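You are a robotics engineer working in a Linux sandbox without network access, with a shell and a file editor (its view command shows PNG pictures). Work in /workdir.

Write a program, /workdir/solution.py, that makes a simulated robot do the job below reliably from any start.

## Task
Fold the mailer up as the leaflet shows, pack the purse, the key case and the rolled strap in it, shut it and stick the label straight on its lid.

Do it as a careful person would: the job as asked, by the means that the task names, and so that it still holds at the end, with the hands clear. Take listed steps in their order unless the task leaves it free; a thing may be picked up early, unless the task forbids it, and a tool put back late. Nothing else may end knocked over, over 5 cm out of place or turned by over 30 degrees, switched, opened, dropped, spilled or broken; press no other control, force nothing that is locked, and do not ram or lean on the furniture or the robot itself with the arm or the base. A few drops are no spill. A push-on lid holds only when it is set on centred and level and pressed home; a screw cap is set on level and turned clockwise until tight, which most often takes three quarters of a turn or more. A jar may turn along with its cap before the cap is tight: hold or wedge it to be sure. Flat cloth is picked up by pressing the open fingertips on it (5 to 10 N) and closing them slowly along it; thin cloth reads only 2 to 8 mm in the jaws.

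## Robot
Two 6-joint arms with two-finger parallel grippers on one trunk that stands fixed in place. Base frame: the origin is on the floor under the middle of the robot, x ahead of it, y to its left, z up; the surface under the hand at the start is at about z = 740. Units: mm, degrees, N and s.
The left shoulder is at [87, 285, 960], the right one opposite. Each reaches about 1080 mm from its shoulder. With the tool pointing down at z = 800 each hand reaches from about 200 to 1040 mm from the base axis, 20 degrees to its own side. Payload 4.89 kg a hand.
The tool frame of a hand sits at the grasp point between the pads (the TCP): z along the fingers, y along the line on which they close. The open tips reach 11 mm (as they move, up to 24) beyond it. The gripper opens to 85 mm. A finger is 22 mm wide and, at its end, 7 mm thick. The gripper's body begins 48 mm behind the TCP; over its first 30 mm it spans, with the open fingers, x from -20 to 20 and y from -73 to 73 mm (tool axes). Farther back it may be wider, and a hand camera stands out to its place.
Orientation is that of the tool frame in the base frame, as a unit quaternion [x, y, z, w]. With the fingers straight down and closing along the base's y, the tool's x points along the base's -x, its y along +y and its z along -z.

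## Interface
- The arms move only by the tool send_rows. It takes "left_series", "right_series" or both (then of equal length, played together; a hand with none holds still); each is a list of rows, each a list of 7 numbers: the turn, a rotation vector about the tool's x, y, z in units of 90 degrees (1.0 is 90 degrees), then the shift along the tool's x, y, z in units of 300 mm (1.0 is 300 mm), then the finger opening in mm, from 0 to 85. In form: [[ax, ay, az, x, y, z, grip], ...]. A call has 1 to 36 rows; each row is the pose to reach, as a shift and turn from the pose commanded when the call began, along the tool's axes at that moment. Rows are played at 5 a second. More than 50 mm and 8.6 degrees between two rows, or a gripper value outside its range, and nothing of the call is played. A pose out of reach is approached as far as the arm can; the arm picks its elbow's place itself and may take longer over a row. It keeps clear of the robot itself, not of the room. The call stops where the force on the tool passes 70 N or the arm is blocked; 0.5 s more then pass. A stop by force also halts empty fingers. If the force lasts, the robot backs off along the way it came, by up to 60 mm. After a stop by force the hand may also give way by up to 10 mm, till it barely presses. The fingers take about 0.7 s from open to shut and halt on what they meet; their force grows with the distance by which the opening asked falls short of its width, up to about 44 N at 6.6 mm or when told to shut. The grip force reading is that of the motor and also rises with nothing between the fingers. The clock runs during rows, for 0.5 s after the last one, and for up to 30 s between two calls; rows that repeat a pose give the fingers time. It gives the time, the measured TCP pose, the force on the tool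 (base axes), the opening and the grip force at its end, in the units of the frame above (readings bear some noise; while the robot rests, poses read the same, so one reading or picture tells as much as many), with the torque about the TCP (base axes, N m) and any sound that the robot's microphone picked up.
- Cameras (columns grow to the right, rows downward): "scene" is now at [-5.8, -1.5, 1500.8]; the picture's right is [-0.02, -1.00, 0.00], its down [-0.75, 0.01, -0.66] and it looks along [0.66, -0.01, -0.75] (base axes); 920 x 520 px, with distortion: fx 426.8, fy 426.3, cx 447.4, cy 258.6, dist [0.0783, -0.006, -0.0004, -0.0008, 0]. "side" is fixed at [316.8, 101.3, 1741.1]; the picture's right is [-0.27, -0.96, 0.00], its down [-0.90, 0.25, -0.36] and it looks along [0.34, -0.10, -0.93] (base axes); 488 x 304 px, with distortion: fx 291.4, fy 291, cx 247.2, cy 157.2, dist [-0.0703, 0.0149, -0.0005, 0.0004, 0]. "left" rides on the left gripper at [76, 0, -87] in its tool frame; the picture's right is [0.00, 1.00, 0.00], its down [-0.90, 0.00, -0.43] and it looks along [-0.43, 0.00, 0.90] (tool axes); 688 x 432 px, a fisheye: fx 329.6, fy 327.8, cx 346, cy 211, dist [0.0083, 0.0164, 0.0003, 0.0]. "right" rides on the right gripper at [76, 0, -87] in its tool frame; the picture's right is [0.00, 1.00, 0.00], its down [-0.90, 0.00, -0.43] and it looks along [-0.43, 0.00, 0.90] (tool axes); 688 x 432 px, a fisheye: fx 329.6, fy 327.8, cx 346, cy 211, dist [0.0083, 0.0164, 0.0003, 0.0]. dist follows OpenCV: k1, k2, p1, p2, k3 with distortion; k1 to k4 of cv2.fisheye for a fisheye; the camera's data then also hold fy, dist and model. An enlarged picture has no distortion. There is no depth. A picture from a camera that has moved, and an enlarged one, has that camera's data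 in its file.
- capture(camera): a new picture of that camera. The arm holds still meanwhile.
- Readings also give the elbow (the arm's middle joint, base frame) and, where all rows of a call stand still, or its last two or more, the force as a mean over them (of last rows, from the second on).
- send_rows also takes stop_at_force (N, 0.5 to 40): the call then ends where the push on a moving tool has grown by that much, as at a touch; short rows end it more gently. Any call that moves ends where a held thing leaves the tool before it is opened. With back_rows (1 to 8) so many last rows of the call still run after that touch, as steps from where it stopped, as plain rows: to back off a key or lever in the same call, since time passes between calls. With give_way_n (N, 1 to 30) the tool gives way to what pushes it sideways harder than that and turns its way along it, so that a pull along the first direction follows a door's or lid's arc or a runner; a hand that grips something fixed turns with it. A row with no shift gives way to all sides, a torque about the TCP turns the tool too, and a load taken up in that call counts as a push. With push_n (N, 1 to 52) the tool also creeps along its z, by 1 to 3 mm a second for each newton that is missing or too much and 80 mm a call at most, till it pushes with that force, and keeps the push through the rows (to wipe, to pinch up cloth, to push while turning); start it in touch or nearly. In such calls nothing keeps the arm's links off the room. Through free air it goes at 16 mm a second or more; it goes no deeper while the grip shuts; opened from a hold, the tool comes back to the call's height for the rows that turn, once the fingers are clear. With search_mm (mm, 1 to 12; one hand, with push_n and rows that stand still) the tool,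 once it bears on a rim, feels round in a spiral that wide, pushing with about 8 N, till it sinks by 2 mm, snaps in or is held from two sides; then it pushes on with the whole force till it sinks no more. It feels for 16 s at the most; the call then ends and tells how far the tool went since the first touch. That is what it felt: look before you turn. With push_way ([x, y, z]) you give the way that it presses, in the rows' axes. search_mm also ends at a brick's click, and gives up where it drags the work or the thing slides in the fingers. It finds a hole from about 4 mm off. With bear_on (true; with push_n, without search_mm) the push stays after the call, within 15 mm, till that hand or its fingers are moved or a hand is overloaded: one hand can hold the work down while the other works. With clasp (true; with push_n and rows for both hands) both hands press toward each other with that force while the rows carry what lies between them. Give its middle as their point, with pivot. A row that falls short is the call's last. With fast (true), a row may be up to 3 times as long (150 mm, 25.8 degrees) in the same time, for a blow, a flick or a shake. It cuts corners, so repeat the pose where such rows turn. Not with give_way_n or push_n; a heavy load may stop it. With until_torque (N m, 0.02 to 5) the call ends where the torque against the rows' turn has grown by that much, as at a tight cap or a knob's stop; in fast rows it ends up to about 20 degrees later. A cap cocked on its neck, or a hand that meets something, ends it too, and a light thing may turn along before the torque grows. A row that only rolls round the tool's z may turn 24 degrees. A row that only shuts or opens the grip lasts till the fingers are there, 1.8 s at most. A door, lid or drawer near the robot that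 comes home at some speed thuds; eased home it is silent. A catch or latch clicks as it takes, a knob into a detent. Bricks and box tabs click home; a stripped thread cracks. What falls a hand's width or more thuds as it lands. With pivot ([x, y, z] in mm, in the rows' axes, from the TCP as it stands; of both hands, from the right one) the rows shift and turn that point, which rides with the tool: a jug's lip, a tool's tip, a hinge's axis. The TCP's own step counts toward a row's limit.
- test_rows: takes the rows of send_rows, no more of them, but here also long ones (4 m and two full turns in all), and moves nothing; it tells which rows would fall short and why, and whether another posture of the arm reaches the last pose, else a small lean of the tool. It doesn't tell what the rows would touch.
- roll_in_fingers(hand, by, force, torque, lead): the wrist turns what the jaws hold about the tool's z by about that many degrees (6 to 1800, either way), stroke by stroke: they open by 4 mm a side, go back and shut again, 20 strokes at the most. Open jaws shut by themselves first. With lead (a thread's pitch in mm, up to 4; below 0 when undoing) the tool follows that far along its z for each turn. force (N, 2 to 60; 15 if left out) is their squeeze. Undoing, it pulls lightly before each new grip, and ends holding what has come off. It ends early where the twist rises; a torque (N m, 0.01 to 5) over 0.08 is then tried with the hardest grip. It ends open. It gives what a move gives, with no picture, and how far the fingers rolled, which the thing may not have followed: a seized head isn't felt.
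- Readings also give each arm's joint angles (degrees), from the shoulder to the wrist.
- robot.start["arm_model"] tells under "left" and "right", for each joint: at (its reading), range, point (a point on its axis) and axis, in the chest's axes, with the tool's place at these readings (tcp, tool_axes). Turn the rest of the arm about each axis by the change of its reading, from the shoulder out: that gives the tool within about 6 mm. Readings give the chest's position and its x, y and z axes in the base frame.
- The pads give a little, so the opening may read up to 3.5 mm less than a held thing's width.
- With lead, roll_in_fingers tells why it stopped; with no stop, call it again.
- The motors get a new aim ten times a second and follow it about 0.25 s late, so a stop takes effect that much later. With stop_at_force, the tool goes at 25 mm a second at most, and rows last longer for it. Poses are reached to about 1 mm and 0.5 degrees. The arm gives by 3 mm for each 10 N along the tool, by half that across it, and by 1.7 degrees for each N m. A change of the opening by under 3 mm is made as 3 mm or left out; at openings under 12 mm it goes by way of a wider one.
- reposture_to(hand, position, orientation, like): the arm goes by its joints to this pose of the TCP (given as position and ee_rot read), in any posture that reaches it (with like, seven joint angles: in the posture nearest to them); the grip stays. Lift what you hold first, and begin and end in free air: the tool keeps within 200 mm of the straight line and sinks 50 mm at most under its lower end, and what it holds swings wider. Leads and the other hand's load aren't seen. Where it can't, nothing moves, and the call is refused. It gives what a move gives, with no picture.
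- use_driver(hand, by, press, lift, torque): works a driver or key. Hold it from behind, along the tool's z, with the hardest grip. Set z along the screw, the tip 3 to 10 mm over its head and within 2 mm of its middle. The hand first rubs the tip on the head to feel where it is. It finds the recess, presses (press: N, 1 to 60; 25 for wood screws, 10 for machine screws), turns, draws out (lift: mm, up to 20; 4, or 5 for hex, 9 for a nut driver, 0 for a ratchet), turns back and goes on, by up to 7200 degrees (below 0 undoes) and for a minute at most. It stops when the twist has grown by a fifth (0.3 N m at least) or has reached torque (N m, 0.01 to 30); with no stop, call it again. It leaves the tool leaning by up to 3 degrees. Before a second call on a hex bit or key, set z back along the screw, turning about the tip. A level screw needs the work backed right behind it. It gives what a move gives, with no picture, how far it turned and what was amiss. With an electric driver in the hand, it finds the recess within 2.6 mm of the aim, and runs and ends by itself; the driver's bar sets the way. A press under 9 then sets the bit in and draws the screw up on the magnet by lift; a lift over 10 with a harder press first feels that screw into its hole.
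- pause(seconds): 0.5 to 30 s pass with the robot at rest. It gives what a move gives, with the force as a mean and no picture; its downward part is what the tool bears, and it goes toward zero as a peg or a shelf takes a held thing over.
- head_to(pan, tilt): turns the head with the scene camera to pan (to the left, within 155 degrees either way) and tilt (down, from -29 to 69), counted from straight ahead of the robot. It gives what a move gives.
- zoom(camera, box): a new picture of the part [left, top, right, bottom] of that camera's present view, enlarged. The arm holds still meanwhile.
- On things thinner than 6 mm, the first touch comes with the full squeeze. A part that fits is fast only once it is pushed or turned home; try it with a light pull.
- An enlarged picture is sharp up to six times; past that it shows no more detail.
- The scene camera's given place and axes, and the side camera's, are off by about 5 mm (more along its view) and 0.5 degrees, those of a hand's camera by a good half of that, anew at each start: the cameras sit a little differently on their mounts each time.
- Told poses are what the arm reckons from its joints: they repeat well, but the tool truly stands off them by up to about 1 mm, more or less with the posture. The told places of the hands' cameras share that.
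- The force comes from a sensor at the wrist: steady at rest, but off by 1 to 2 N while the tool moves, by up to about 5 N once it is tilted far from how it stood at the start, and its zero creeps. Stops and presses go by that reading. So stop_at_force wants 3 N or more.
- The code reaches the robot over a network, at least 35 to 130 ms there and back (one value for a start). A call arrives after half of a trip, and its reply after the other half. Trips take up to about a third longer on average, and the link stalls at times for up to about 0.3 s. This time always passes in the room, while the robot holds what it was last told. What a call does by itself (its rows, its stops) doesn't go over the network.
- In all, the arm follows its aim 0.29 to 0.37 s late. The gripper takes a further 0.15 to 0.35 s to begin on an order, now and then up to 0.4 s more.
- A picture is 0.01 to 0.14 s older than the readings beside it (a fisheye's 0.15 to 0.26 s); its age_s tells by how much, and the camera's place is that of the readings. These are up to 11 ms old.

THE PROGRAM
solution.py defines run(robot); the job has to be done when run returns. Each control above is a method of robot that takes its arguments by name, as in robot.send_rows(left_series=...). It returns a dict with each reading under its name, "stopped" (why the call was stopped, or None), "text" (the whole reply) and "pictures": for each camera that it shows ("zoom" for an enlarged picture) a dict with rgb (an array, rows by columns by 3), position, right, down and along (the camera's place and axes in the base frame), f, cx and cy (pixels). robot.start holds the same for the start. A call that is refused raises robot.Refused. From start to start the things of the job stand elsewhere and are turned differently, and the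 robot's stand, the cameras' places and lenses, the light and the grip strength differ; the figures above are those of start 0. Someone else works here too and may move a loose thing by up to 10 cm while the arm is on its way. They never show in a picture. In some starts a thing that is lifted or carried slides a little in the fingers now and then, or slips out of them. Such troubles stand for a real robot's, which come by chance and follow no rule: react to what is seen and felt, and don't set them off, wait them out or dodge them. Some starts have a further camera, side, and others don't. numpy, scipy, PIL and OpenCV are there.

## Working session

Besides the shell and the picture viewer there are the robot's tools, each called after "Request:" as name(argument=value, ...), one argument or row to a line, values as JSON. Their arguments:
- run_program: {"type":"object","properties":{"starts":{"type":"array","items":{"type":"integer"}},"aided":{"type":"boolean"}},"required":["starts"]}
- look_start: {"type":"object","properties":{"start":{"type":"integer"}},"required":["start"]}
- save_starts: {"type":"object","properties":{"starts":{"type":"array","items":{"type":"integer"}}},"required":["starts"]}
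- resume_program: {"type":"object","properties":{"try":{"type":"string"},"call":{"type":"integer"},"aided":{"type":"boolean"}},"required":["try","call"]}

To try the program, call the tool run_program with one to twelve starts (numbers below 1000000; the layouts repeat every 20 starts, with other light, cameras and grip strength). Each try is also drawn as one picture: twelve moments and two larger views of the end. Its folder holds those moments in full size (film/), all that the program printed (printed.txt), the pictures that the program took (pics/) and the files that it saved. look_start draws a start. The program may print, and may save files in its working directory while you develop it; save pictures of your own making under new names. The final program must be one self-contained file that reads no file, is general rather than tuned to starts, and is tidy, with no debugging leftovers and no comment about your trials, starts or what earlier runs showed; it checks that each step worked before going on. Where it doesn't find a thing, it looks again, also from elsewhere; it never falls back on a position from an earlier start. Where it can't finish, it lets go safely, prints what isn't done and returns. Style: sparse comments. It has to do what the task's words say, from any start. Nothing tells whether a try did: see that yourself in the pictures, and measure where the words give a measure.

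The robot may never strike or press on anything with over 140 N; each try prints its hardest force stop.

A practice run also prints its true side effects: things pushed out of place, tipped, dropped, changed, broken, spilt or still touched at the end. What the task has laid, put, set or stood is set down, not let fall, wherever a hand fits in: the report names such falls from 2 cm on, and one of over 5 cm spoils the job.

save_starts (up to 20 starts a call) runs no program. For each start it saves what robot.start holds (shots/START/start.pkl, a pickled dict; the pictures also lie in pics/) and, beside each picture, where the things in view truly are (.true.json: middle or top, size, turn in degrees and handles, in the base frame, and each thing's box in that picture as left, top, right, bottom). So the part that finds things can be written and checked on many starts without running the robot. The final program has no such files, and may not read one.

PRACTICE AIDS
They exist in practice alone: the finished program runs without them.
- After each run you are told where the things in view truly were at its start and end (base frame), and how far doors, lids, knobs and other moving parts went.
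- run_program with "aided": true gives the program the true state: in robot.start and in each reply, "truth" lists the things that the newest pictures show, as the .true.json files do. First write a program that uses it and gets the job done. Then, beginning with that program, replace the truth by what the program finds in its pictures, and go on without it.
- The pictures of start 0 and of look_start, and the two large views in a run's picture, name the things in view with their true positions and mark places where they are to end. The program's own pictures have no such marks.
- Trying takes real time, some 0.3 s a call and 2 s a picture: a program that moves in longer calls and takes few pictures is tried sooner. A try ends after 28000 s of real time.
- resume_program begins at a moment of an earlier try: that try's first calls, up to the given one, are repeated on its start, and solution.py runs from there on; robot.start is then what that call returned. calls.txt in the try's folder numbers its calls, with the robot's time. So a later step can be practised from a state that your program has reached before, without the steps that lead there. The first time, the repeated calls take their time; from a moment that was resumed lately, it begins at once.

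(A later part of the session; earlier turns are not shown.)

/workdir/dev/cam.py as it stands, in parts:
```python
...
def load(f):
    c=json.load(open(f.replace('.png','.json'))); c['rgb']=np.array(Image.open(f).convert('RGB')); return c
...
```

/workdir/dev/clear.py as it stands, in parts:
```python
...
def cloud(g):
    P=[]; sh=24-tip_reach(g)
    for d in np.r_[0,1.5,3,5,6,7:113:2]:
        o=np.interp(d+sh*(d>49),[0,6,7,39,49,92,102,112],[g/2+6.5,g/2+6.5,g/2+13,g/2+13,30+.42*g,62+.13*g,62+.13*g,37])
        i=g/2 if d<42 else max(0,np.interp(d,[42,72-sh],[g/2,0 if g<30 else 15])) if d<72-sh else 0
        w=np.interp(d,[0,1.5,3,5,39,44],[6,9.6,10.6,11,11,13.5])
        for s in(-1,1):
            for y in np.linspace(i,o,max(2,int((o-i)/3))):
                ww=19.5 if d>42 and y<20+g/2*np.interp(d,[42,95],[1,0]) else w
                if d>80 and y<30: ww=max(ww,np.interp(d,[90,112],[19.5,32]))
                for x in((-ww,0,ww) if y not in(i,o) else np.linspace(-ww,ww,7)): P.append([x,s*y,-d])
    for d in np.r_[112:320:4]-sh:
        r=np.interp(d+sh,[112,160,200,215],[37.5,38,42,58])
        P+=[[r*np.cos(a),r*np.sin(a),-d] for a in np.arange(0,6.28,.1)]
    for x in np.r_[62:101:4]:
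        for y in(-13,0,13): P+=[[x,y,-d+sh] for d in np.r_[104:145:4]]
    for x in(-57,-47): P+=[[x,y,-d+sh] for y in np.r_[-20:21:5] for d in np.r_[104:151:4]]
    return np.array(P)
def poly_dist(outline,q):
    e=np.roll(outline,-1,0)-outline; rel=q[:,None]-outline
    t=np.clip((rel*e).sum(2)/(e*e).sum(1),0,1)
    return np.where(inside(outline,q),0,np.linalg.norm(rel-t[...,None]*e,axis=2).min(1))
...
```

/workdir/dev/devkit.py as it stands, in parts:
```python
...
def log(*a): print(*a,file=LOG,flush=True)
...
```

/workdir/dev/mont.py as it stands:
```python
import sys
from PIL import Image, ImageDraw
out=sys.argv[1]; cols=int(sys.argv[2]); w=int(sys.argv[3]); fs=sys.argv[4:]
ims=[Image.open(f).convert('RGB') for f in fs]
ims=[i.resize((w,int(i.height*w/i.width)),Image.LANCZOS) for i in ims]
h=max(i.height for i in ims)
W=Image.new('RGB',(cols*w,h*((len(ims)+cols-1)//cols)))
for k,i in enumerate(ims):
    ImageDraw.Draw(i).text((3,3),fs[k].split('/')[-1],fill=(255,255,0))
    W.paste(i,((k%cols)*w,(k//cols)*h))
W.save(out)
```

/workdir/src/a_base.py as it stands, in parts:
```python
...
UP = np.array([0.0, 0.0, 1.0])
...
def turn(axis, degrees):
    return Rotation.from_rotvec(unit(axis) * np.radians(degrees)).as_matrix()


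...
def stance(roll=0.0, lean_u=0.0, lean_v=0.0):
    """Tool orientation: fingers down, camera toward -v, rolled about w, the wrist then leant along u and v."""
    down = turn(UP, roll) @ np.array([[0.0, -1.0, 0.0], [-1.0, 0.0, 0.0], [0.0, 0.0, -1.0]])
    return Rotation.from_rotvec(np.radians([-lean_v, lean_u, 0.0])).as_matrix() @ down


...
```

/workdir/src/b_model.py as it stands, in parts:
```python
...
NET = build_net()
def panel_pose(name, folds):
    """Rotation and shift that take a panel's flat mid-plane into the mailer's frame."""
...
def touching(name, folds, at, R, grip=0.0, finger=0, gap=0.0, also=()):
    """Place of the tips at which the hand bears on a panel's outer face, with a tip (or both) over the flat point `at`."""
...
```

View /workdir/pics/m.png

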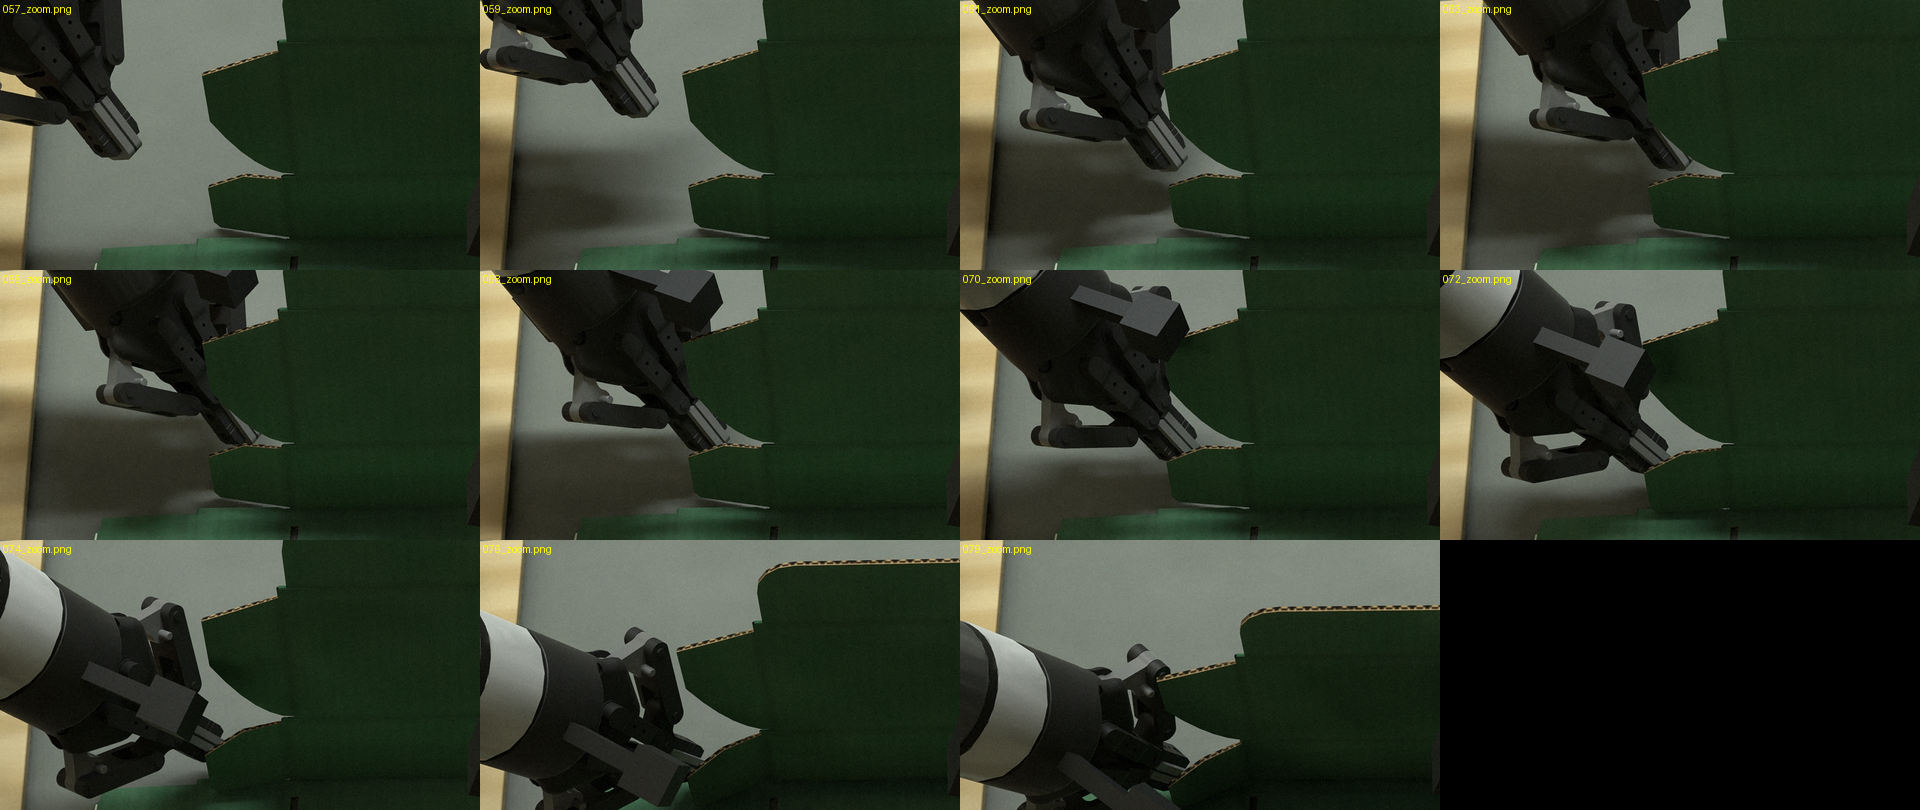

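```bash
cd /workdir; python3 - <<'EOF'
s=open('dev/clear.py').read()
s=s.replace("    for x in(-57,-47):","    for x in np.r_[36:70:4]: P+=[[x,y,-d+sh] for y in(-6,6) for d in(122,132,142)]\n    for x in(-57,-47):")
open('dev/clear.py','w').write(s)
EOF
cat > dev/t1.py <<'EOF'
exec(open('/workdir/dev/clear.py').read())
def low(name, folds, angle, s, R, z, at=125):
    v = np.sign(NET[name][3][0, 1]); h = z
    for _ in range(3):
        p = touching(name, {**folds, name: angle}, (s * at, v * (54 + h)), R)
        h += z - p[2]
    return p, R
name='right back ear'; s=1
def pgap(W,n,f):
    P,t=panel_pose(n,f); L=(W-t)@P; k=np.abs(L[:,2])<40
    return np.hypot(poly_dist(NET[n][3],L[k,:2]),np.maximum(np.abs(L[k,2])-1.5,0)).min() if k.any() else 40
C=cloud(0); C=C[C[:,2]>-260]
def R(a,rad,nor,r0):
    b=np.radians(np.clip(a,0,90)); k=np.interp(a,[90,140],[1,0])
    lu=rad*np.cos(b)+nor*np.sin(b); lv=-rad*np.sin(b)+nor*np.cos(b)
    lv+=np.interp(a,[-30,0],[8,0])
    return stance(np.interp(a,[20,90],[r0,0]),lu, lv*k-13*(1-k))
for rad,nor,r0 in((30,5,-65),(33,5,-75),(33,4,-90),(36,4,-70)):
  print(rad,nor,r0)
  for a in np.r_[-32:131:12.5]:
    Q=R(a,rad,nor,r0)
    p,_=low(name,{'back':85},a,1,Q,np.interp(a,[60,140],[12,7.5]),np.interp(a,[30,70],[130,126]))
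    W=C@Q.T+p
    k=(W[:,2]<82)&(W[:,1]>50)
    f={'back':85,'front':85,'right front ear':89}
    print(a,p,'wing',[round(pgap(W,'right wing',{'back':b})) for b in (72,78,84,90,95)],'fe',round(pgap(W,'right front ear',f)),'umax',round(W[k,0].max()) if k.any() else 0, 'zmin',W[:,2].min().round(1), 'ear', round(pgap(W[-C[:,2]>20],name,{'back':85,name:a}),1))
EOF
python3 dev/t1.py
```

```text
30 5 -65
-32.0 [114.7  91.3  12. ] wing [1, 1, 2, 12, 24] fe 86 umax 224 zmin 8.0 ear 0.0
-19.5 [121.7  85.4  12. ] wing [4, 1, 1, 4, 13] fe 82 umax 231 zmin 7.9 ear 0.0
-7.0 [127.5  77.8  12. ] wing [17, 3, 1, 2, 3] fe 77 umax 237 zmin 7.8 ear 0.0
5.5 [131.6  69.3  12. ] wing [20, 21, 8, 0, 0] fe 74 umax 242 zmin 7.6 ear 0.1
18.0 [133.7  59.9  12. ] wing [16, 22, 23, 17, 7] fe 66 umax 242 zmin 7.4 ear 3.4
30.5 [131.5  46.4  12. ] wing [20, 12, 7, 10, 15] fe 54 umax 228 zmin 7.6 ear 2.5
43.0 [126.5  37.   12. ] wing [29, 20, 11, 3, 0] fe 44 umax 147 zmin 8.2 ear 0.5
55.5 [124.5  32.7  12. ] wing [40, 32, 23, 14, 5] fe 32 umax 0 zmin 8.1 ear 0.6
68.0 [119.9  27.3  11.6] wing [53, 40, 34, 27, 21] fe 18 umax 0 zmin 7.1 ear 0.8
80.5 [112.   21.3  10.8] wing [56, 52, 47, 30, 18] fe 5 umax 0 zmin 6.3 ear 3.0
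93.0 [101.2  17.2  10.1] wing [58, 54, 49, 35, 24] fe 0 umax 0 zmin 6.3 ear 1.6
105.5 [93.7 15.2  9.4] wing [59, 54, 49, 29, 18] fe 0 umax 0 zmin 6.2 ear 3.0
118.0 [85.6 14.9  8.7] wing [59, 54, 33, 20, 10] fe 0 umax 0 zmin 6.1 ear 3.9
130.5 [77.4 16.4  8. ] wing [56, 35, 23, 10, 0] fe 0 umax 0 zmin 5.8 ear 4.2
33 5 -75
-32.0 [114.5  91.6  12. ] wing [3, 3, 14, 28, 36] fe 87 umax 232 zmin 7.3 ear 0.0
-19.5 [122.2  84.   12. ] wing [4, 3, 4, 15, 27] fe 82 umax 238 zmin 7.7 ear 0.0
-7.0 [127.6  76.7  12. ] wing [9, 3, 3, 4, 14] fe 77 umax 244 zmin 7.7 ear 0.0
5.5 [131.5  68.6  12. ] wing [25, 14, 3, 2, 3] fe 70 umax 248 zmin 7.3 ear 0.1
18.0 [133.7  59.8  12. ] wing [27, 28, 23, 10, 2] fe 63 umax 248 zmin 7.0 ear 1.9
30.5 [133.3  49.4  12. ] wing [23, 18, 18, 22, 23] fe 57 umax 235 zmin 7.1 ear 5.2
43.0 [127.   37.5  12. ] wing [33, 25, 17, 8, 0] fe 44 umax 151 zmin 7.7 ear 1.7
55.5 [123.9  32.3  12. ] wing [42, 34, 26, 16, 6] fe 32 umax 0 zmin 7.9 ear 0.6
68.0 [119.8  27.3  11.6] wing [54, 43, 37, 29, 23] fe 17 umax 0 zmin 6.7 ear 0.8
80.5 [112.1  21.3  10.8] wing [56, 53, 48, 35, 24] fe 5 umax 0 zmin 5.8 ear 3.5
93.0 [101.2  17.2  10.1] wing [58, 54, 50, 45, 30] fe 0 umax 0 zmin 5.8 ear 1.6
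105.5 [93.6 15.3  9.4] wing [59, 55, 50, 33, 22] fe 0 umax 0 zmin 5.9 ear 3.1
118.0 [85.5 14.9  8.7] wing [59, 54, 36, 23, 12] fe 0 umax 0 zmin 6.0 ear 4.0
130.5 [77.3 16.4  8. ] wing [56, 36, 24, 11, 1] fe 0 umax 0 zmin 5.7 ear 4.3
33 4 -90
-32.0 [113.1  93.8  12. ] wing [7, 18, 20, 22, 25] fe 91 umax 228 zmin 6.8 ear 1.3
-19.5 [121.8  85.3  12. ] wing [4, 7, 21, 28, 29] fe 84 umax 236 zmin 7.1 ear 1.3
-7.0 [127.8  75.   12. ] wing [4, 4, 5, 19, 30] fe 76 umax 241 zmin 7.4 ear 0.1
5.5 [131.3  66.9  12. ] wing [15, 4, 3, 2, 12] fe 69 umax 245 zmin 7.9 ear 0.0
18.0 [133.4  59.   12. ] wing [31, 23, 9, 4, 3] fe 62 umax 245 zmin 7.4 ear 0.0
30.5 [133.7  50.2  12. ] wing [27, 25, 27, 27, 20] fe 55 umax 235 zmin 6.9 ear 3.8
43.0 [127.5  38.1  12. ] wing [35, 26, 17, 8, 4] fe 43 umax 155 zmin 7.4 ear 2.1
55.5 [123.   31.7  12. ] wing [42, 34, 24, 13, 3] fe 32 umax 0 zmin 8.2 ear 0.4
68.0 [119.8  27.3  11.6] wing [54, 43, 36, 28, 22] fe 17 umax 0 zmin 6.8 ear 0.6
80.5 [112.4  21.3  10.8] wing [56, 52, 48, 35, 24] fe 4 umax 0 zmin 5.8 ear 3.0
93.0 [101.4  17.2  10.1] wing [59, 54, 50, 45, 30] fe 0 umax 0 zmin 5.9 ear 1.4
105.5 [93.8 15.2  9.4] wing [59, 55, 50, 33, 22] fe 0 umax 0 zmin 6.0 ear 2.9
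118.0 [85.7 14.8  8.7] wing [59, 54, 36, 23, 12] fe 0 umax 0 zmin 6.1 ear 3.8
130.5 [77.4 16.3  8. ] wing [56, 36, 24, 12, 1] fe 0 umax 0 zmin 5.9 ear 4.1
36 4 -70
-32.0 [114.3  91.9  12. ] wing [2, 2, 9, 20, 32] fe 87 umax 240 zmin 7.2 ear 0.0
-19.5 [121.6  85.8  12. ] wing [5, 4, 5, 11, 21] fe 83 umax 248 zmin 7.0 ear 0.0
-7.0 [127.5  77.9  12. ] wing [18, 6, 6, 7, 9] fe 78 umax 252 zmin 6.9 ear 0.0
5.5 [131.6  69.2  12. ] wing [26, 24, 12, 6, 6] fe 71 umax 256 zmin 6.6 ear 0.6
18.0 [133.7  60.   12. ] wing [27, 29, 29, 21, 11] fe 67 umax 254 zmin 6.4 ear 3.8
30.5 [131.5  46.5  12. ] wing [29, 21, 17, 17, 21] fe 54 umax 233 zmin 6.8 ear 3.1
43.0 [126.8  37.3  12. ] wing [38, 29, 22, 14, 7] fe 44 umax 131 zmin 7.6 ear 0.8
55.5 [124.4  32.6  12. ] wing [48, 39, 30, 21, 13] fe 31 umax 0 zmin 7.4 ear 0.4
68.0 [120.   27.4  11.6] wing [54, 51, 39, 33, 27] fe 16 umax 0 zmin 6.2 ear 0.9
80.5 [112.2  21.3  10.8] wing [57, 53, 49, 39, 31] fe 3 umax 0 zmin 5.3 ear 3.3
93.0 [101.3  17.2  10.1] wing [59, 55, 51, 46, 36] fe 0 umax 0 zmin 5.5 ear 1.4
105.5 [93.6 15.3  9.4] wing [60, 55, 51, 37, 26] fe 0 umax 0 zmin 5.7 ear 3.0
118.0 [85.6 14.9  8.7] wing [59, 55, 49, 26, 15] fe 0 umax 0 zmin 5.9 ear 3.9
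130.5 [77.4 16.4  8. ] wing [56, 38, 25, 13, 2] fe 0 umax 0 zmin 5.8 ear 4.2
```

```bash
cd /workdir; cat truthsum.py | head -40; ls shots/3 shots/3/pics; python3 - <<'EOF'
import json,glob
t=json.load(open(glob.glob('/workdir/shots/3/pics/*scene*.true.json')[0]))
print(json.dumps(t)[:3000])
EOF
```

```text
import json,glob,pickle
for k in range(20):
    T={}
    for f in glob.glob(f'shots/{k}/pics/*.true.json'):
        for t in json.load(open(f))['things']: T[t['name']]=t
    s=pickle.load(open(f'shots/{k}/start.pkl','rb'))
    print(k, 'side' in s, s['left_position'], s['right_position'], s['chest position'], s['head pan, tilt'])
    for n in ['mailer','mailer inside','purse','key case','rolled strap','label','label feeder','order board']:
        t=T.get(n)
        if t: print('   ',n,t.get('centre',t.get('top')),t['size'],t['yaw'])
    print('   ',[n for n in T if n not in ['mailer','mailer inside','purse','key case','rolled strap','label','label feeder','order board'] and not n.startswith('mailer')])
shots/3:
pics
start.pkl

shots/3/pics:
000_left.json
000_left.png
000_left.true.json
000_right.json
000_right.png
000_right.true.json
000_scene.json
000_scene.png
000_scene.true.json
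000_side.json
000_side.png
000_side.true.json
{"time_s": 0.0, "things": [{"name": "mailer", "centre": [564.0, -8.0, 741.0], "size": [186.0, 108.0, 3.0], "yaw": -98.0, "tilt": 0, "foot_top_z": [740.0, 743.0], "box": [387, 251, 471, 293]}, {"name": "purse", "centre": [680.0, 302.0, 758.0], "size": [56.0, 50.0, 19.0], "yaw": 100.0, "tilt": 0, "foot_top_z": [749.0, 767.0], "box": [288, 227, 314, 247]}, {"name": "mailer inside", "top": [567.0, -8.0, 743.0], "size": [142.0, 81.0], "yaw": -98.0}, {"name": "key case", "centre": [595.0, 295.0, 758.0], "size": [72.0, 34.0, 18.0], "yaw": 89.0, "tilt": 0, "foot_top_z": [749.0, 767.0], "box": [280, 255, 316, 271]}, {"name": "rolled strap", "centre": [510.0, 288.0, 759.0], "size": [52.0, 52.0, 20.0], "yaw": -86.0, "tilt": 0, "foot_top_z": [749.0, 769.0], "box": [280, 282, 307, 306]}, {"name": "label", "centre": [642.0, -375.0, 815.0], "size": [80.0, 46.0, 0.0], "yaw": -70.0, "tilt": 0, "foot_top_z": [815.0, 816.0], "box": [565, 206, 607, 229]}, {"name": "mailer right back ear", "centre": [628.0, -131.0, 741.0], "handles": [[622.0, -148.0, 741.0]], "moves": "turns", "axis": [-0.99, 0.13, 0.0], "pivot": [633.0, -108.0, 741.0], "now": 0.0, "shut_open": [90.0, 0.0], "box": [470, 239, 491, 256]}, {"name": "mailer right lid wing", "centre": [711.0, -130.0, 741.0], "handles": [[720.0, -149.0, 741.0]], "moves": "turns", "axis": [-0.99, 0.13, 0.0], "pivot": [711.0, -110.0, 741.0], "now": 0.0, "shut_open": [90.0, 0.0], "box": [468, 211, 486, 238]}, {"name": "mailer right wall top", "centre": [543.0, -158.0, 741.0], "moves": "turns", "axis": [-0.99, 0.13, 0.0], "pivot": [544.0, -155.0, 741.0], "now": 0.0, "shut_open": [90.0, 0.0], "box": [494, 258, 498, 293]}, {"name": "mailer right outer wall", "centre": [548.0, -128.0, 741.0], "moves": "turns",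 "axis": [-0.99, 0.13, 0.0], "pivot": [551.0, -100.0, 741.0], "now": -0.0, "shut_open": [90.0, 0.0], "box": [470, 255, 495, 295]}, {"name": "mailer right inner wall", "centre": [539.0, -188.0, 741.0], "handles": [[537.0, -207.0, 741.0]], "moves": "turns", "axis": [-0.99, 0.13, 0.0], "pivot": [543.0, -161.0, 741.0], "now": 0.0, "shut_open": [90.0, 0.0], "box": [497, 258, 523, 294]}, {"name": "mailer back wall", "centre": [644.0, -18.0, 741.0], "moves": "turns", "axis": [-0.13, -0.99, 0.0], "pivot": [617.0, -15.0, 741.0], "now": -0.0, "shut_open": [90.0, 0.0], "box": [396, 235, 471, 255]}, {"name": "label feeder", "centre": [698.0, -355.0, 777.0], "size": [120.0, 118.0, 75.0], "yaw": -70.0, "tilt": 0, "foot_top_z": [740.0, 815.0], "box": [532, 181, 604, 243]}, {"name": "mailer lid", "centre": [724.0, -29.0, 741.0], "moves": "turns", "axis": [-0.13, -0.99, 0.0], "pivot": [672.0, -22.0, 741.0], "now": -0.0, "shut_open": [90.0, 0.0], "box": [402, 206, 470, 238]}, {"name": "mailer right front ear", "centre": [469.0, -109.0, 741.0], "handles": [[470.0, -128.0, 741.0]], "moves": "turns", "axis": [-0.99, 0.13, 0.0], "pivot": [470.0, -86.0, 741.0], "now": -0.0, "shut_open": [90.0, 0.0], "box": [468, 294, 491, 313]}, {"name": "order bo
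```

```bash
cd /workdir; python3 dev/mont.py pics/m.png 4 480 $(for k in $(seq 0 19); do echo shots/$k/pics/000_scene.png; done); python3 - <<'EOF'
import pickle
s=pickle.load(open('/workdir/shots/3/start.pkl','rb'))
for k,v in s.items():
    if k=='pictures':
        for c,p in v.items(): print(c,{a:(b if a!='rgb' else b.shape) for a,b in p.items()})
    else: print(k,str(v)[:1500])
EOF
```

```text
stopped None
text clock: 0.0
left_position: [694.3, 352.1, 1046.4]
left_ee_rot: [0.0, 1.0, 0.0, 0.0]
left_force: [0.0, 0.0, 0.0]
left_wrist_torque: [0.0, 0.0, 0.0]
left_grip_width: 85.1
left_gripper_force: 0.1
left_joint angles: [-6.0, 19.0, 0.0, 81.7, 100.8, 90.0, -6.0]
left_elbow: [198.0, 427.7, 1362.0]
right_position: [632.2, -164.0, 1009.2]
right_ee_rot: [-0.001, 1.0, 0.0, 0.0]
right_force: [0.0, 0.0, 0.0]
right_wrist_torque: [0.0, 0.0, 0.0]
right_grip_width: 85.1
right_gripper_force: 0.0
right_joint angles: [11.7, 18.7, 0.0, 87.8, 106.5, 90.0, 11.7]
right_elbow: [192.0, -385.1, 1363.1]
chest position: [-0.1, -0.1, 959.9]
chest axes: [[1.0, 0.0004, 0.0], [-0.0004, 1.0, 0.0], [0.0, 0.0, 1.0]]
head pan, tilt: [-4.2, 50.9]
clock 0.0
left_position [694.3, 352.1, 1046.4]
left_ee_rot [0.0, 1.0, 0.0, 0.0]
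left_force [0.0, 0.0, 0.0]
left_wrist_torque [0.0, 0.0, 0.0]
left_grip_width 85.1
left_gripper_force 0.1
left_joint angles [-6.0, 19.0, 0.0, 81.7, 100.8, 90.0, -6.0]
left_elbow [198.0, 427.7, 1362.0]
right_position [632.2, -164.0, 1009.2]
right_ee_rot [-0.001, 1.0, 0.0, 0.0]
right_force [0.0, 0.0, 0.0]
right_wrist_torque [0.0, 0.0, 0.0]
right_grip_width 85.1
right_gripper_force 0.0
right_joint angles [11.7, 18.7, 0.0, 87.8, 106.5, 90.0, 11.7]
right_elbow [192.0, -385.1, 1363.1]
chest position [-0.1, -0.1, 959.9]
chest axes [[1.0, 0.0004, 0.0], [-0.0004, 1.0, 0.0], [0.0, 0.0, 1.0]]
head pan, tilt [-4.2, 50.9]
scene {'position': array([  -7.8,   -5.8, 1498.2]), 'right': array([-0.0733, -0.9973,  0.    ]), 'down': array([-0.7739,  0.0568, -0.6308]), 'along': array([ 0.6291, -0.0462, -0.776 ]), 'f': 400.6, 'cx': 447.4, 'cy': 258.6, 'fy': 400.2, 'dist': array([ 0.0783, -0.006 , -0.0004, -0.0008,  0.    ]), 'model': 'radial', 'age_s': 0.045, 'rgb': (520, 920, 3)}
right {'position': array([ 556.8, -164.3, 1096.3]), 'right': array([-1.6e-03,  1.0e+00,  9.0e-04]), 'down': array([0.9032, 0.0011, 0.4291]), 'along': array([ 0.4291,  0.0015, -0.9032]), 'f': 329.6, 'cx': 346.0, 'cy': 211.0, 'fy': 327.8, 'dist': array([0.0083, 0.0164, 0.0003, 0.    ]), 'model': 'fisheye', 'age_s': 0.169, 'rgb': (432, 688, 3)}
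left {'position': array([ 617.8,  351.8, 1133. ]), 'right': array([-1.4e-03,  1.0e+00,  4.0e-04]), 'down': array([0.9027, 0.0011, 0.4301]), 'along': array([ 0.4301,  0.0011, -0.9027]), 'f': 329.6, 'cx': 346.0, 'cy': 211.0, 'fy': 327.8, 'dist': array([0.0083, 0.0164, 0.0003, 0.    ]), 'model': 'fisheye', 'age_s': 0.246, 'rgb': (432, 688, 3)}
side {'position': array([ 446.4,  133.8, 1797.8]), 'right': array([-0.7921, -0.6104,  0.    ]), 'down': array([-0.6034,  0.7831, -0.1505]), 'along': array([ 0.0919, -0.1192, -0.9886]), 'f': 258.0, 'cx': 247.2, 'cy': 157.2, 'fy': 257.7, 'dist': array([-0.0703,  0.0149, -0.0005,  0.0004,  0.    ]), 'model': 'radial', 'age_s': 0.074, 'rgb': (304, 488, 3)}
arm_model {'left': {'at': [-5.98, 19.04, 0.0, 81.74, 100.8, 89.99, -5.96], 'range': [[-170.0, 170.0], [-95.0, 112.0], [0.0, 0.0], [2.0, 164.0], [-66.0, 273.0], [-170.0, 170.0], [-175.0, 175.0]], 'point': [[60.0, 420.0, 0.0], [74.4, 282.8, 0.0], [74.4, 282.8, 0.0], [198.6, 427.5, 401.7], [581.6, 467.6, 328.4], [594.9, 341.3, 328.4], [694.4, 351.7, 228.5]], 'axis': [[0.0, 0.0, -1.0], [-0.1042, 0.9946, 0.0], [0.0, 0.0, 0.0], [-0.1042, 0.9946, 0.0], [0.1042, -0.9946, 0.0], [0.9946, 0.1042, 0.0004], [-0.0004, 0.0002, 1.0]], 'slides': [False, False, False, False, False, False, False], 'tcp': [694.4, 351.7, 86.4], 'tool_axes': [[-1.0, -0.0004, -0.0004], [-0.0004, 1.0, -0.0002], [0.0004, -0.0002, -1.0]]}, 'right': {'at': [11.73, 18.7, 0.0, 87.77, 106.45, 89.97, 11.69], 'range': [[-170.0, 170.0], [-95.0, 112.0], [0.0, 0.0], [2.0, 164.0], [-66.0, 273.0], [-170.0, 170.0], [-175.0, 175.0]], 'point': [[60.0, -420.0, 0.0], [32.0, -284.9, 0.0], [32.0, -284.9, 0.0], [192.0, -385.4, 402.6], [560.1, -309.1, 291.4], [534.3, -184.7, 291.4], [632.1, -164.3, 191.3]], 'axis': [[0.0, 0.0, 1.0], [-0.2032, 0.9791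, 0.0], [0.0, 0.0, 0.0], [-0.2032, 0.9791, 0.0], [0.2032, -0.9791, 0.0], [-0.9791, -0.2032, 0.0004], [-0.0005, 0.0005, -1.0]], 'slides': [False, False, False, False, False, False, False], 'tcp': [632.1, -164.3, 49.3], 'tool_axes': [[-1.0, -0.0006, 0.0005], [-0.0006, 1.0, 0.0005], [-0.0005, 0.0005, -1.0]]}}
```

View /workdir/pics/m.png

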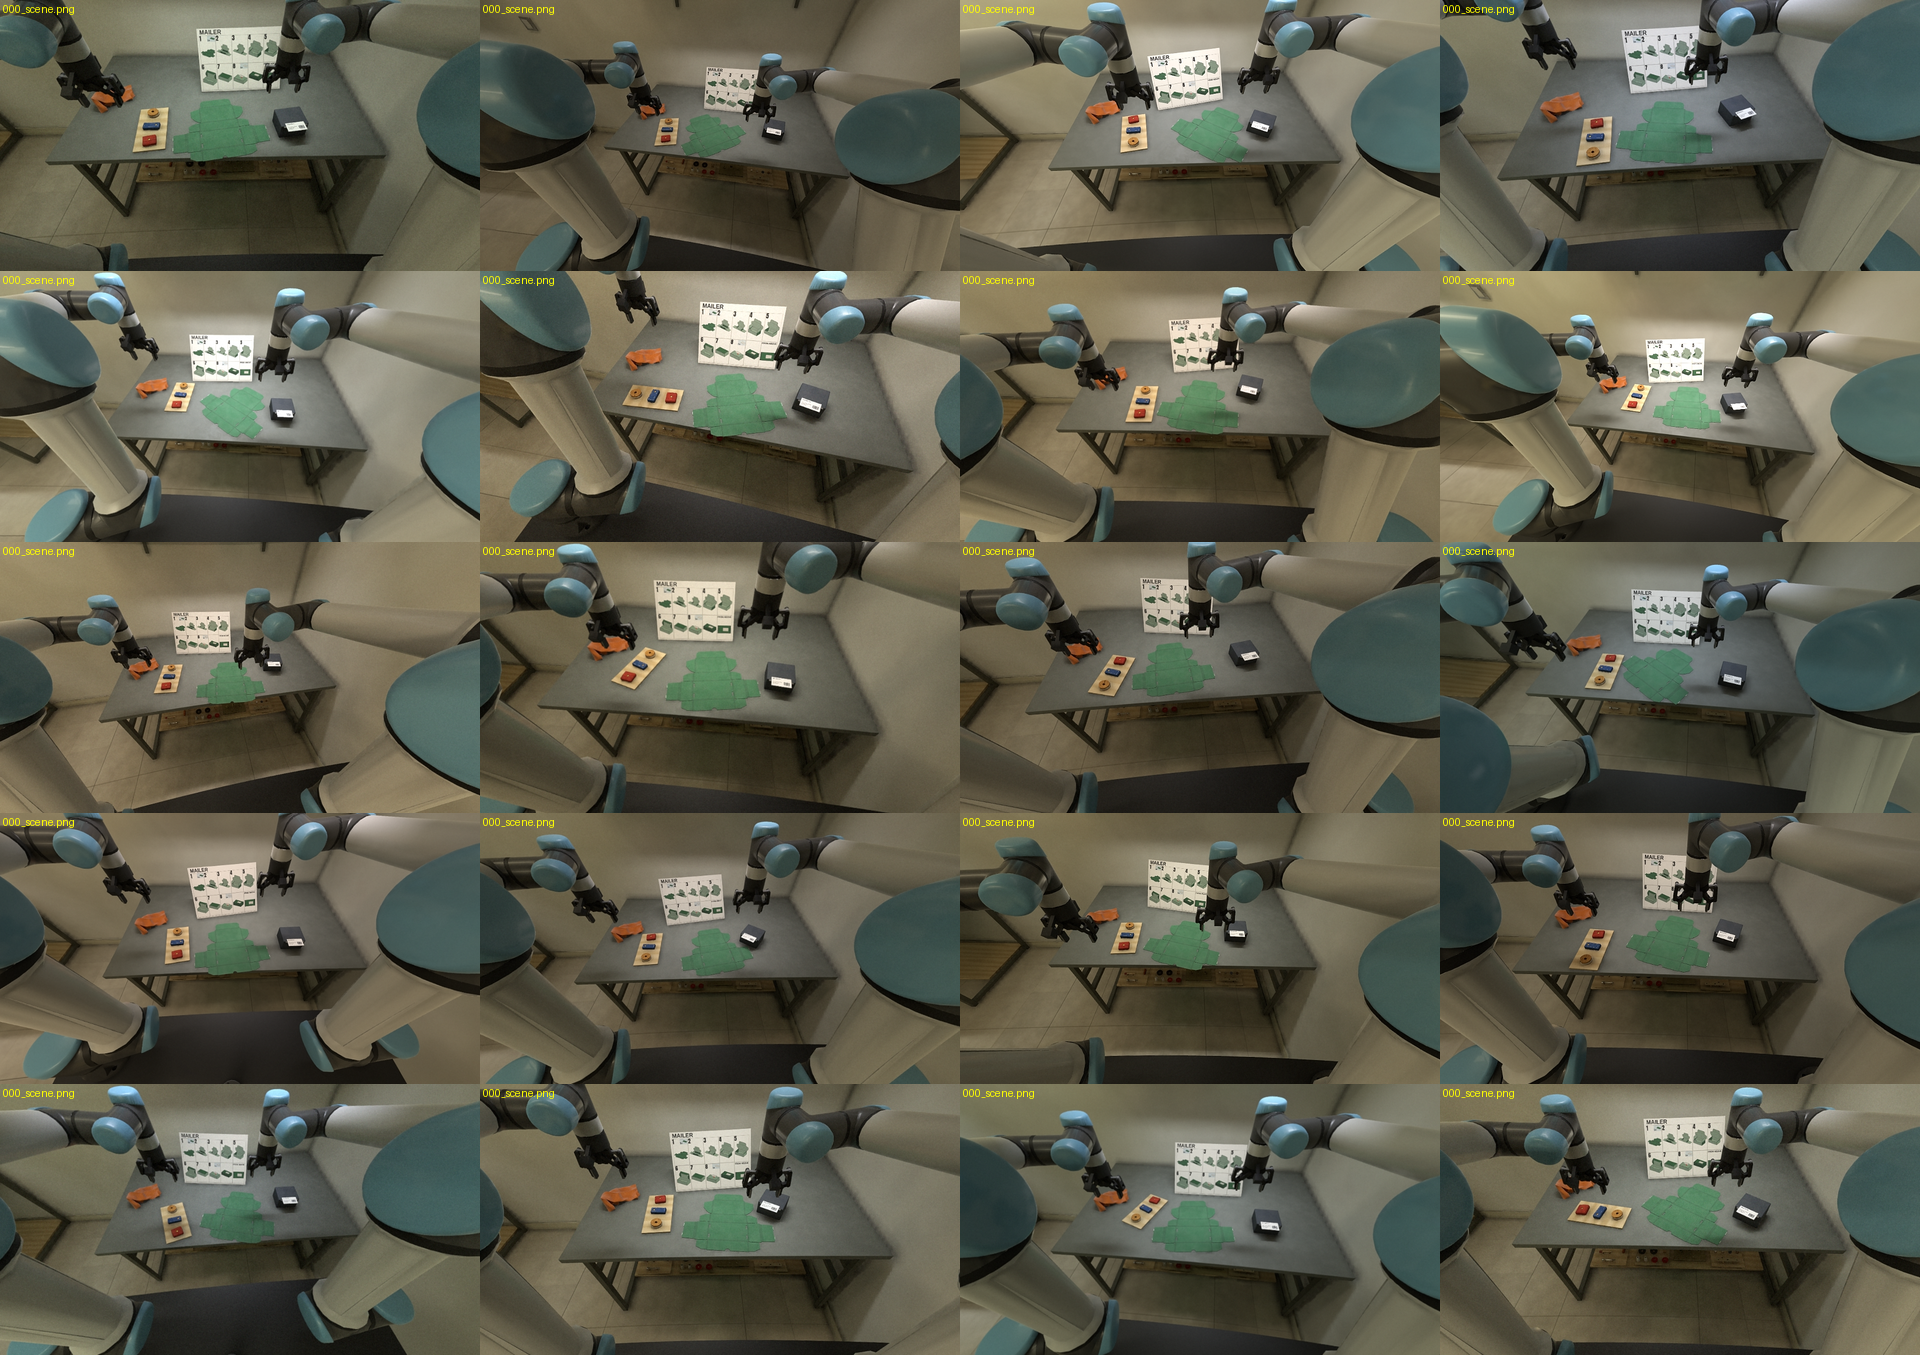

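```bash
cd /workdir; cat > src/d_view.py <<'EOF'


# ---------------------------------------------------------------- pictures

class View:
    """A picture with its camera."""

    def __init__(self, picture):
        self.rgb = picture["rgb"]
        self.position = np.array(picture["position"], float)
        self.axes = np.array([picture[k] for k in ("right", "down", "along")], float)
        self.focal = np.array([picture["f"], picture.get("fy") or picture["f"]], float)
        self.centre = np.array([picture["cx"], picture["cy"]], float)
        self.dist, self.fisheye = picture.get("dist"), picture.get("model") == "fisheye"

    def project(self, points):
        d = (np.asarray(points, float) - self.position) @ self.axes.T
        k = self.dist
        if self.fisheye:
            r = np.hypot(d[..., 0], d[..., 1]) + 1e-9
            t = np.arctan2(r, d[..., 2])
            q = d[..., :2] * (t * (1 + k[0] * t ** 2 + k[1] * t ** 4 + k[2] * t ** 6 + k[3] * t ** 8) / r)[..., None]
        else:
            q = d[..., :2] / np.maximum(d[..., 2:], 1e-3)
            if k is not None:
                a, b = q[..., 0], q[..., 1]
                r2 = np.minimum(a * a + b * b, 4)
                s = 1 + k[0] * r2 + k[1] * r2 ** 2 + k[4] * r2 ** 3
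                q = np.stack([a * s + 2 * k[2] * a * b + k[3] * (r2 + 2 * a * a),
                              b * s + k[2] * (r2 + 2 * b * b) + 2 * k[3] * a * b], -1)
        return q * self.focal + self.centre

    def sample(self, points, image=None):
        """Picture values at points in space (an array of any shape by 3); zero outside the picture."""
        q = self.project(points).astype(np.float32)
        flat = q if q.ndim == 3 else q.reshape(1, -1, 2)
        out = cv2.remap(self.rgb if image is None else image, flat, None, cv2.INTER_LINEAR)
        return out.reshape(q.shape[:-1] + out.shape[2:])


def grid(xs, ys, z):
    X, Y = np.meshgrid(xs, ys, indexing="ij")
    return np.stack([X, Y, np.full(X.shape, float(z))], -1)
EOF
cat > dev/env.py <<'EOF'
import glob, json, pickle
from PIL import Image
for _f in sorted(glob.glob('/workdir/src/*.py')): exec(compile(open(_f).read(), _f, 'exec'))
np.set_printoptions(precision=1, suppress=True, linewidth=200)
def load(f):
    c = json.load(open(f.replace('.png', '.json'))); c['rgb'] = np.array(Image.open(f).convert('RGB')); return View(c)
def things(k):
    T = {}
    for f in glob.glob(f'/workdir/shots/{k}/pics/*.true.json'):
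        for t in json.load(open(f))['things']: T[t['name']] = t
    return T
def sheet(images, cols, out='/workdir/pics/m.png'):
    h = max(i.shape[0] for i in images); w = max(i.shape[1] for i in images)
    S = np.zeros((h * -(-len(images) // cols), w * cols, 3), np.uint8)
    for n, i in enumerate(images):
        if i.ndim == 2: i = np.dstack([i] * 3)
        S[n // cols * h:n // cols * h + i.shape[0], n % cols * w:n % cols * w + i.shape[1]] = np.clip(i, 0, 255)
    Image.fromarray(S).save(out)
EOF
cat > dev/t2.py <<'EOF'
exec(open('/workdir/dev/env.py').read())
ims=[];L={}
for k in range(20):
    v=load(f'shots/{k}/pics/000_scene.png'); T=things(k)
    xs=np.arange(300,1000,1.); ys=np.arange(-600,600,4.)
    best=None
    g=cv2.cvtColor(v.rgb,cv2.COLOR_RGB2GRAY).astype(np.float32)
    for ang in np.arange(-4,4.1,.25):
        G=grid(xs,ys,740); G[...,0]+=G[...,1]*np.tan(np.radians(ang))
        I=np.log(v.sample(G,g)+5)
        d=np.median(I[6:]-I[:-6],axis=1)[:int(T['mailer']['centre'][0]-60-300)]
        i=d.argmax()
        if best is None or d[i]>best[0]: best=(d[i],xs[i+3],ang)
    xe=best[1]
    def corners(t):
        R=turn(UP,t['yaw']); a,b=t['size'][:2]
        return np.array([t['centre']+R@[x*a/2,y*b/2,0] for x,y in((1,1),(1,-1),(-1,-1),(-1,1))])[:,:2]
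    B,F,La=(corners(T[n]) for n in('order board','label feeder','label'))
    L[k]=dict(xe=xe,ang=best[2],board=B.tolist(),feeder=F.tolist(),label=La.tolist(),T=T)
    print(k,np.round(best,2),'mailer',T['mailer']['centre'][0]-xe,T['mailer']['centre'][1],'board ymin',B[:,1].min().round(),'xmin',(B[:,0].min()-xe).round(),'feeder ymax',F[:,1].max().round(),'at x',(F[F[:,1].argmax(),0]-xe).round(),'xmin',(F[:,0].min()-xe).round(),'label xmin',(La[:,0].min()-xe).round(),'gap',(B[:,1].min()-F[:,1].max()).round())
json.dump(L,open('dev/layouts.json','w'))
EOF
python3 dev/t2.py
```

```text
0 [  0.7 533.   -0.2] mailer 104.0 42.0 board ymin 277.0 xmin 32.0 feeder ymax -195.0 at x 209.0 xmin 92.0 label xmin 72.0 gap 472.0
1 [  0.6 588.   -0.8] mailer 155.0 129.0 board ymin 354.0 xmin 39.0 feeder ymax -164.0 at x 213.0 xmin 190.0 label xmin 170.0 gap 518.0
2 [  0.6 481.    0.8] mailer 156.0 -108.0 board ymin 200.0 xmin 73.0 feeder ymax -321.0 at x 198.0 xmin 140.0 label xmin 128.0 gap 521.0
3 [  0.6 439.    0.2] mailer 125.0 -8.0 board ymin 221.0 xmin 22.0 feeder ymax -278.0 at x 294.0 xmin 183.0 label xmin 168.0 gap 500.0
4 [  0.7 436.   -0.2] mailer 183.0 61.0 board ymin 319.0 xmin 179.0 feeder ymax -181.0 at x 141.0 xmin 141.0 label xmin 117.0 gap 500.0Traceback (most recent call last):
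  File "/workdir/dev/t2.py", line 18, in <module>
    B,F,La=(corners(T[n]) for n in('order board','label feeder','label'))
    ^^^^^^
  File "/workdir/dev/t2.py", line 18, in <genexpr>
    B,F,La=(corners(T[n]) for n in('order board','label feeder','label'))
                    ~^^^
KeyError: 'order board'
```

```bash
cd /workdir; python3 - <<'EOF'
s=open('dev/t2.py').read()
s=s.replace("    B,F,La=","""    if 'order board' not in T:
        a,b=np.array(T['purse']['centre']),np.array(T['rolled strap']['centre']); T['order board']=dict(centre=((a+b)/2).tolist(),size=[130,260,9],yaw=float(np.degrees(np.arctan2(*(b-a)[1::-1]))+90))
    B,F,La=""")
open('dev/t2.py','w').write(s)
EOF
python3 dev/t2.py
```

```text
0 [  0.7 533.   -0.2] mailer 104.0 42.0 board ymin 277.0 xmin 32.0 feeder ymax -195.0 at x 209.0 xmin 92.0 label xmin 72.0 gap 472.0
1 [  0.6 588.   -0.8] mailer 155.0 129.0 board ymin 354.0 xmin 39.0 feeder ymax -164.0 at x 213.0 xmin 190.0 label xmin 170.0 gap 518.0
2 [  0.6 481.    0.8] mailer 156.0 -108.0 board ymin 200.0 xmin 73.0 feeder ymax -321.0 at x 198.0 xmin 140.0 label xmin 128.0 gap 521.0
3 [  0.6 439.    0.2] mailer 125.0 -8.0 board ymin 221.0 xmin 22.0 feeder ymax -278.0 at x 294.0 xmin 183.0 label xmin 168.0 gap 500.0
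4 [  0.7 436.   -0.2] mailer 183.0 61.0 board ymin 319.0 xmin 179.0 feeder ymax -181.0 at x 141.0 xmin 141.0 label xmin 117.0 gap 500.0
5 [  0.7 431.    0.2] mailer 119.0 15.0 board ymin 292.0 xmin 49.0 feeder ymax -213.0 at x 194.0 xmin 161.0 label xmin 143.0 gap 505.0
6 [  0.7 489.    0.5] mailer 105.0 2.0 board ymin 234.0 xmin 41.0 feeder ymax -209.0 at x 238.0 xmin 197.0 label xmin 181.0 gap 443.0
7 [  0.8 488.    0. ] mailer 163.0 22.0 board ymin 304.0 xmin 133.0 feeder ymax -193.0 at x 301.0 xmin 186.0 label xmin 168.0 gap 497.0Traceback (most recent call last):
  File "/workdir/dev/t2.py", line 20, in <module>
    B,F,La=(corners(T[n]) for n in('order board','label feeder','label'))
    ^^^^^^
  File "/workdir/dev/t2.py", line 20, in <genexpr>
    B,F,La=(corners(T[n]) for n in('order board','label feeder','label'))
                    ~^^^
KeyError: 'label feeder'
```

```bash
cd /workdir; python3 - <<'EOF'
s=open('dev/t2.py').read()
s=s.replace("    B,F,La=","""    if 'label feeder' not in T:
        l=T['label']; T['label feeder']=dict(centre=(l['centre']+turn(UP,l['yaw'])@[0,59.5,-38]).tolist(),size=[120,118,75],yaw=l['yaw'])
    B,F,La=""")
open('dev/t2.py','w').write(s)
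EOF
python3 dev/t2.py
```

```text
0 [  0.7 533.   -0.2] mailer 104.0 42.0 board ymin 277.0 xmin 32.0 feeder ymax -195.0 at x 209.0 xmin 92.0 label xmin 72.0 gap 472.0
1 [  0.6 588.   -0.8] mailer 155.0 129.0 board ymin 354.0 xmin 39.0 feeder ymax -164.0 at x 213.0 xmin 190.0 label xmin 170.0 gap 518.0
2 [  0.6 481.    0.8] mailer 156.0 -108.0 board ymin 200.0 xmin 73.0 feeder ymax -321.0 at x 198.0 xmin 140.0 label xmin 128.0 gap 521.0
3 [  0.6 439.    0.2] mailer 125.0 -8.0 board ymin 221.0 xmin 22.0 feeder ymax -278.0 at x 294.0 xmin 183.0 label xmin 168.0 gap 500.0
4 [  0.7 436.   -0.2] mailer 183.0 61.0 board ymin 319.0 xmin 179.0 feeder ymax -181.0 at x 141.0 xmin 141.0 label xmin 117.0 gap 500.0
5 [  0.7 431.    0.2] mailer 119.0 15.0 board ymin 292.0 xmin 49.0 feeder ymax -213.0 at x 194.0 xmin 161.0 label xmin 143.0 gap 505.0
6 [  0.7 489.    0.5] mailer 105.0 2.0 board ymin 234.0 xmin 41.0 feeder ymax -209.0 at x 238.0 xmin 197.0 label xmin 181.0 gap 443.0
7 [  0.8 488.    0. ] mailer 163.0 22.0 board ymin 304.0 xmin 133.0 feeder ymax -193.0 at x 301.0 xmin 186.0 label xmin 168.0 gap 497.0
8 [  0.5 574.    0.2] mailer 98.0 -120.0 board ymin 182.0 xmin 127.0 feeder ymax -369.0 at x 212.0 xmin 187.0 label xmin 168.0 gap 551.0
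9 [  0.7 437.    0.2] mailer 142.0 62.0 board ymin 329.0 xmin 106.0 feeder ymax -167.0 at x 159.0 xmin 146.0 label xmin 124.0 gap 496.0
10 [  0.6 480.   -0.2] mailer 152.0 38.0 board ymin 248.0 xmin 48.0 feeder ymax -277.0 at x 299.0 xmin 183.0 label xmin 164.0 gap 525.0
11 [  0.6 488.    0. ] mailer 151.0 181.0 board ymin 378.0 xmin 44.0 feeder ymax -160.0 at x 123.0 xmin 96.0 label xmin 77.0 gap 538.0
12 [  0.6 389.    0. ] mailer 93.0 -22.0 board ymin 212.0 xmin 50.0 feeder ymax -305.0 at x 122.0 xmin 122.0 label xmin 98.0 gap 517.0
13 [  0.7 484.    0.5] mailer 141.0 -47.0 board ymin 292.0 xmin 90.0 feeder ymax -190.0 at x 272.0 xmin 201.0 label xmin 193.0 gap 482.0
14 [  0.8 586.    0. ] mailer 98.0 69.0 board ymin 318.0 xmin 68.0 feeder ymax -180.0 at x 170.0 xmin 162.0 label xmin 140.0 gap 498.0
15 [  0.8 487.    0.5] mailer 145.0 46.0 board ymin 344.0 xmin 6.0 feeder ymax -184.0 at x 206.0 xmin 161.0 label xmin 147.0 gap 528.0
16 [  0.5 379.    0.2] mailer 121.0 -76.0 board ymin 175.0 xmin 25.0 feeder ymax -328.0 at x 216.0 xmin 214.0 label xmin 190.0 gap 503.0
17 [  0.8 495.    0. ] mailer 126.0 -69.0 board ymin 197.0 xmin 117.0 feeder ymax -215.0 at x 243.0 xmin 183.0 label xmin 172.0 gap 412.0
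18 [  0.7 433.    0.2] mailer 164.0 71.0 board ymin 252.0 xmin 165.0 feeder ymax -241.0 at x 196.0 xmin 194.0 label xmin 170.0 gap 493.0
19 [  0.6 538.   -0.2] mailer 159.0 -22.0 board ymin 222.0 xmin 82.0 feeder ymax -251.0 at x 165.0 xmin 94.0 label xmin 86.0 gap 472.0
```

```bash
cd /workdir; python3 - <<'EOF'
s=open('dev/t1.py').read()
a=s.index('def R(')
s=s[:a]+'''K=[-10,15,35,60,90,140]
def R(a): return stance(0,np.interp(a,K,[41,41,38,24,8,6]),np.interp(a,K,[8,-3,-15,-25,-22,-13]))
for a in np.r_[-32:171:12.5]:
    Q=R(a)
    p,_=low(name,{'back':85},a,1,Q,np.interp(a,[60,140],[12,7.5]),np.interp(a,[30,70],[128,126]))
    W=C@Q.T+p
    k=(W[:,2]<82)&(W[:,1]>50)
    f={'back':85,'front':85,'right front ear':89}
    print(a,p,'wing',[round(pgap(W,'right wing',{'back':b})) for b in (72,78,84,90,95)],'fe',round(pgap(W,'right front ear',f)),'umax',round(W[k,0].max()) if k.any() else 0, 'zmin',W[:,2].min().round(1), 'ear', round(pgap(W[-C[:,2]>20],name,{'back':85,name:a}),1))
'''
open('dev/t1.py','w').write(s)
EOF
python3 dev/t1.py
```

```text
-32.0 [111.5  92.5  12. ] wing [0, 12, 25, 33, 38] fe 90 umax 225 zmin 7.0 ear 0.5
-19.5 [120.3  83.3  12. ] wing [5, 7, 17, 27, 34] fe 83 umax 234 zmin 7.0 ear 0.9
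-7.0 [126.1  72.9  12. ] wing [10, 11, 12, 18, 25] fe 76 umax 240 zmin 7.1 ear 0.4
5.5 [129.2  65.1  12. ] wing [14, 14, 14, 14, 16] fe 69 umax 242 zmin 7.6 ear 0.2
18.0 [130.9  57.8  12. ] wing [24, 18, 15, 15, 15] fe 62 umax 244 zmin 7.3 ear 0.9
30.5 [131.2  49.8  12. ] wing [35, 29, 22, 15, 13] fe 54 umax 229 zmin 6.8 ear 1.2
43.0 [129.1  41.8  12. ] wing [42, 37, 30, 22, 15] fe 45 umax 147 zmin 6.7 ear 2.2
55.5 [125.  34.  12.] wing [46, 40, 34, 29, 24] fe 33 umax 0 zmin 6.8 ear 3.5
68.0 [118.6  26.9  11.6] wing [54, 44, 32, 20, 12] fe 20 umax 0 zmin 6.8 ear 3.6
80.5 [110.4  21.   10.8] wing [55, 51, 33, 20, 9] fe 8 umax 0 zmin 7.0 ear 3.4
93.0 [100.8  17.3  10.1] wing [56, 51, 33, 20, 9] fe 0 umax 0 zmin 7.1 ear 2.2
105.5 [93.6 15.3  9.4] wing [57, 52, 30, 17, 7] fe 0 umax 0 zmin 6.7 ear 3.2
118.0 [85.7 14.9  8.7] wing [57, 38, 26, 13, 3] fe 0 umax 0 zmin 6.2 ear 3.9
130.5 [77.3 16.4  8. ] wing [55, 32, 20, 7, 0] fe 0 umax 0 zmin 5.8 ear 4.2
143.0 [69.1 20.2  7.5] wing [36, 24, 12, 0, 0] fe 1 umax 0 zmin 5.5 ear 4.3
155.5 [61.6 26.6  7.5] wing [30, 18, 6, 0, 0] fe 7 umax 0 zmin 5.5 ear 4.5
168.0 [55.9 35.2  7.5] wing [22, 10, 0, 0, 0] fe 17 umax 0 zmin 5.5 ear 4.5
```

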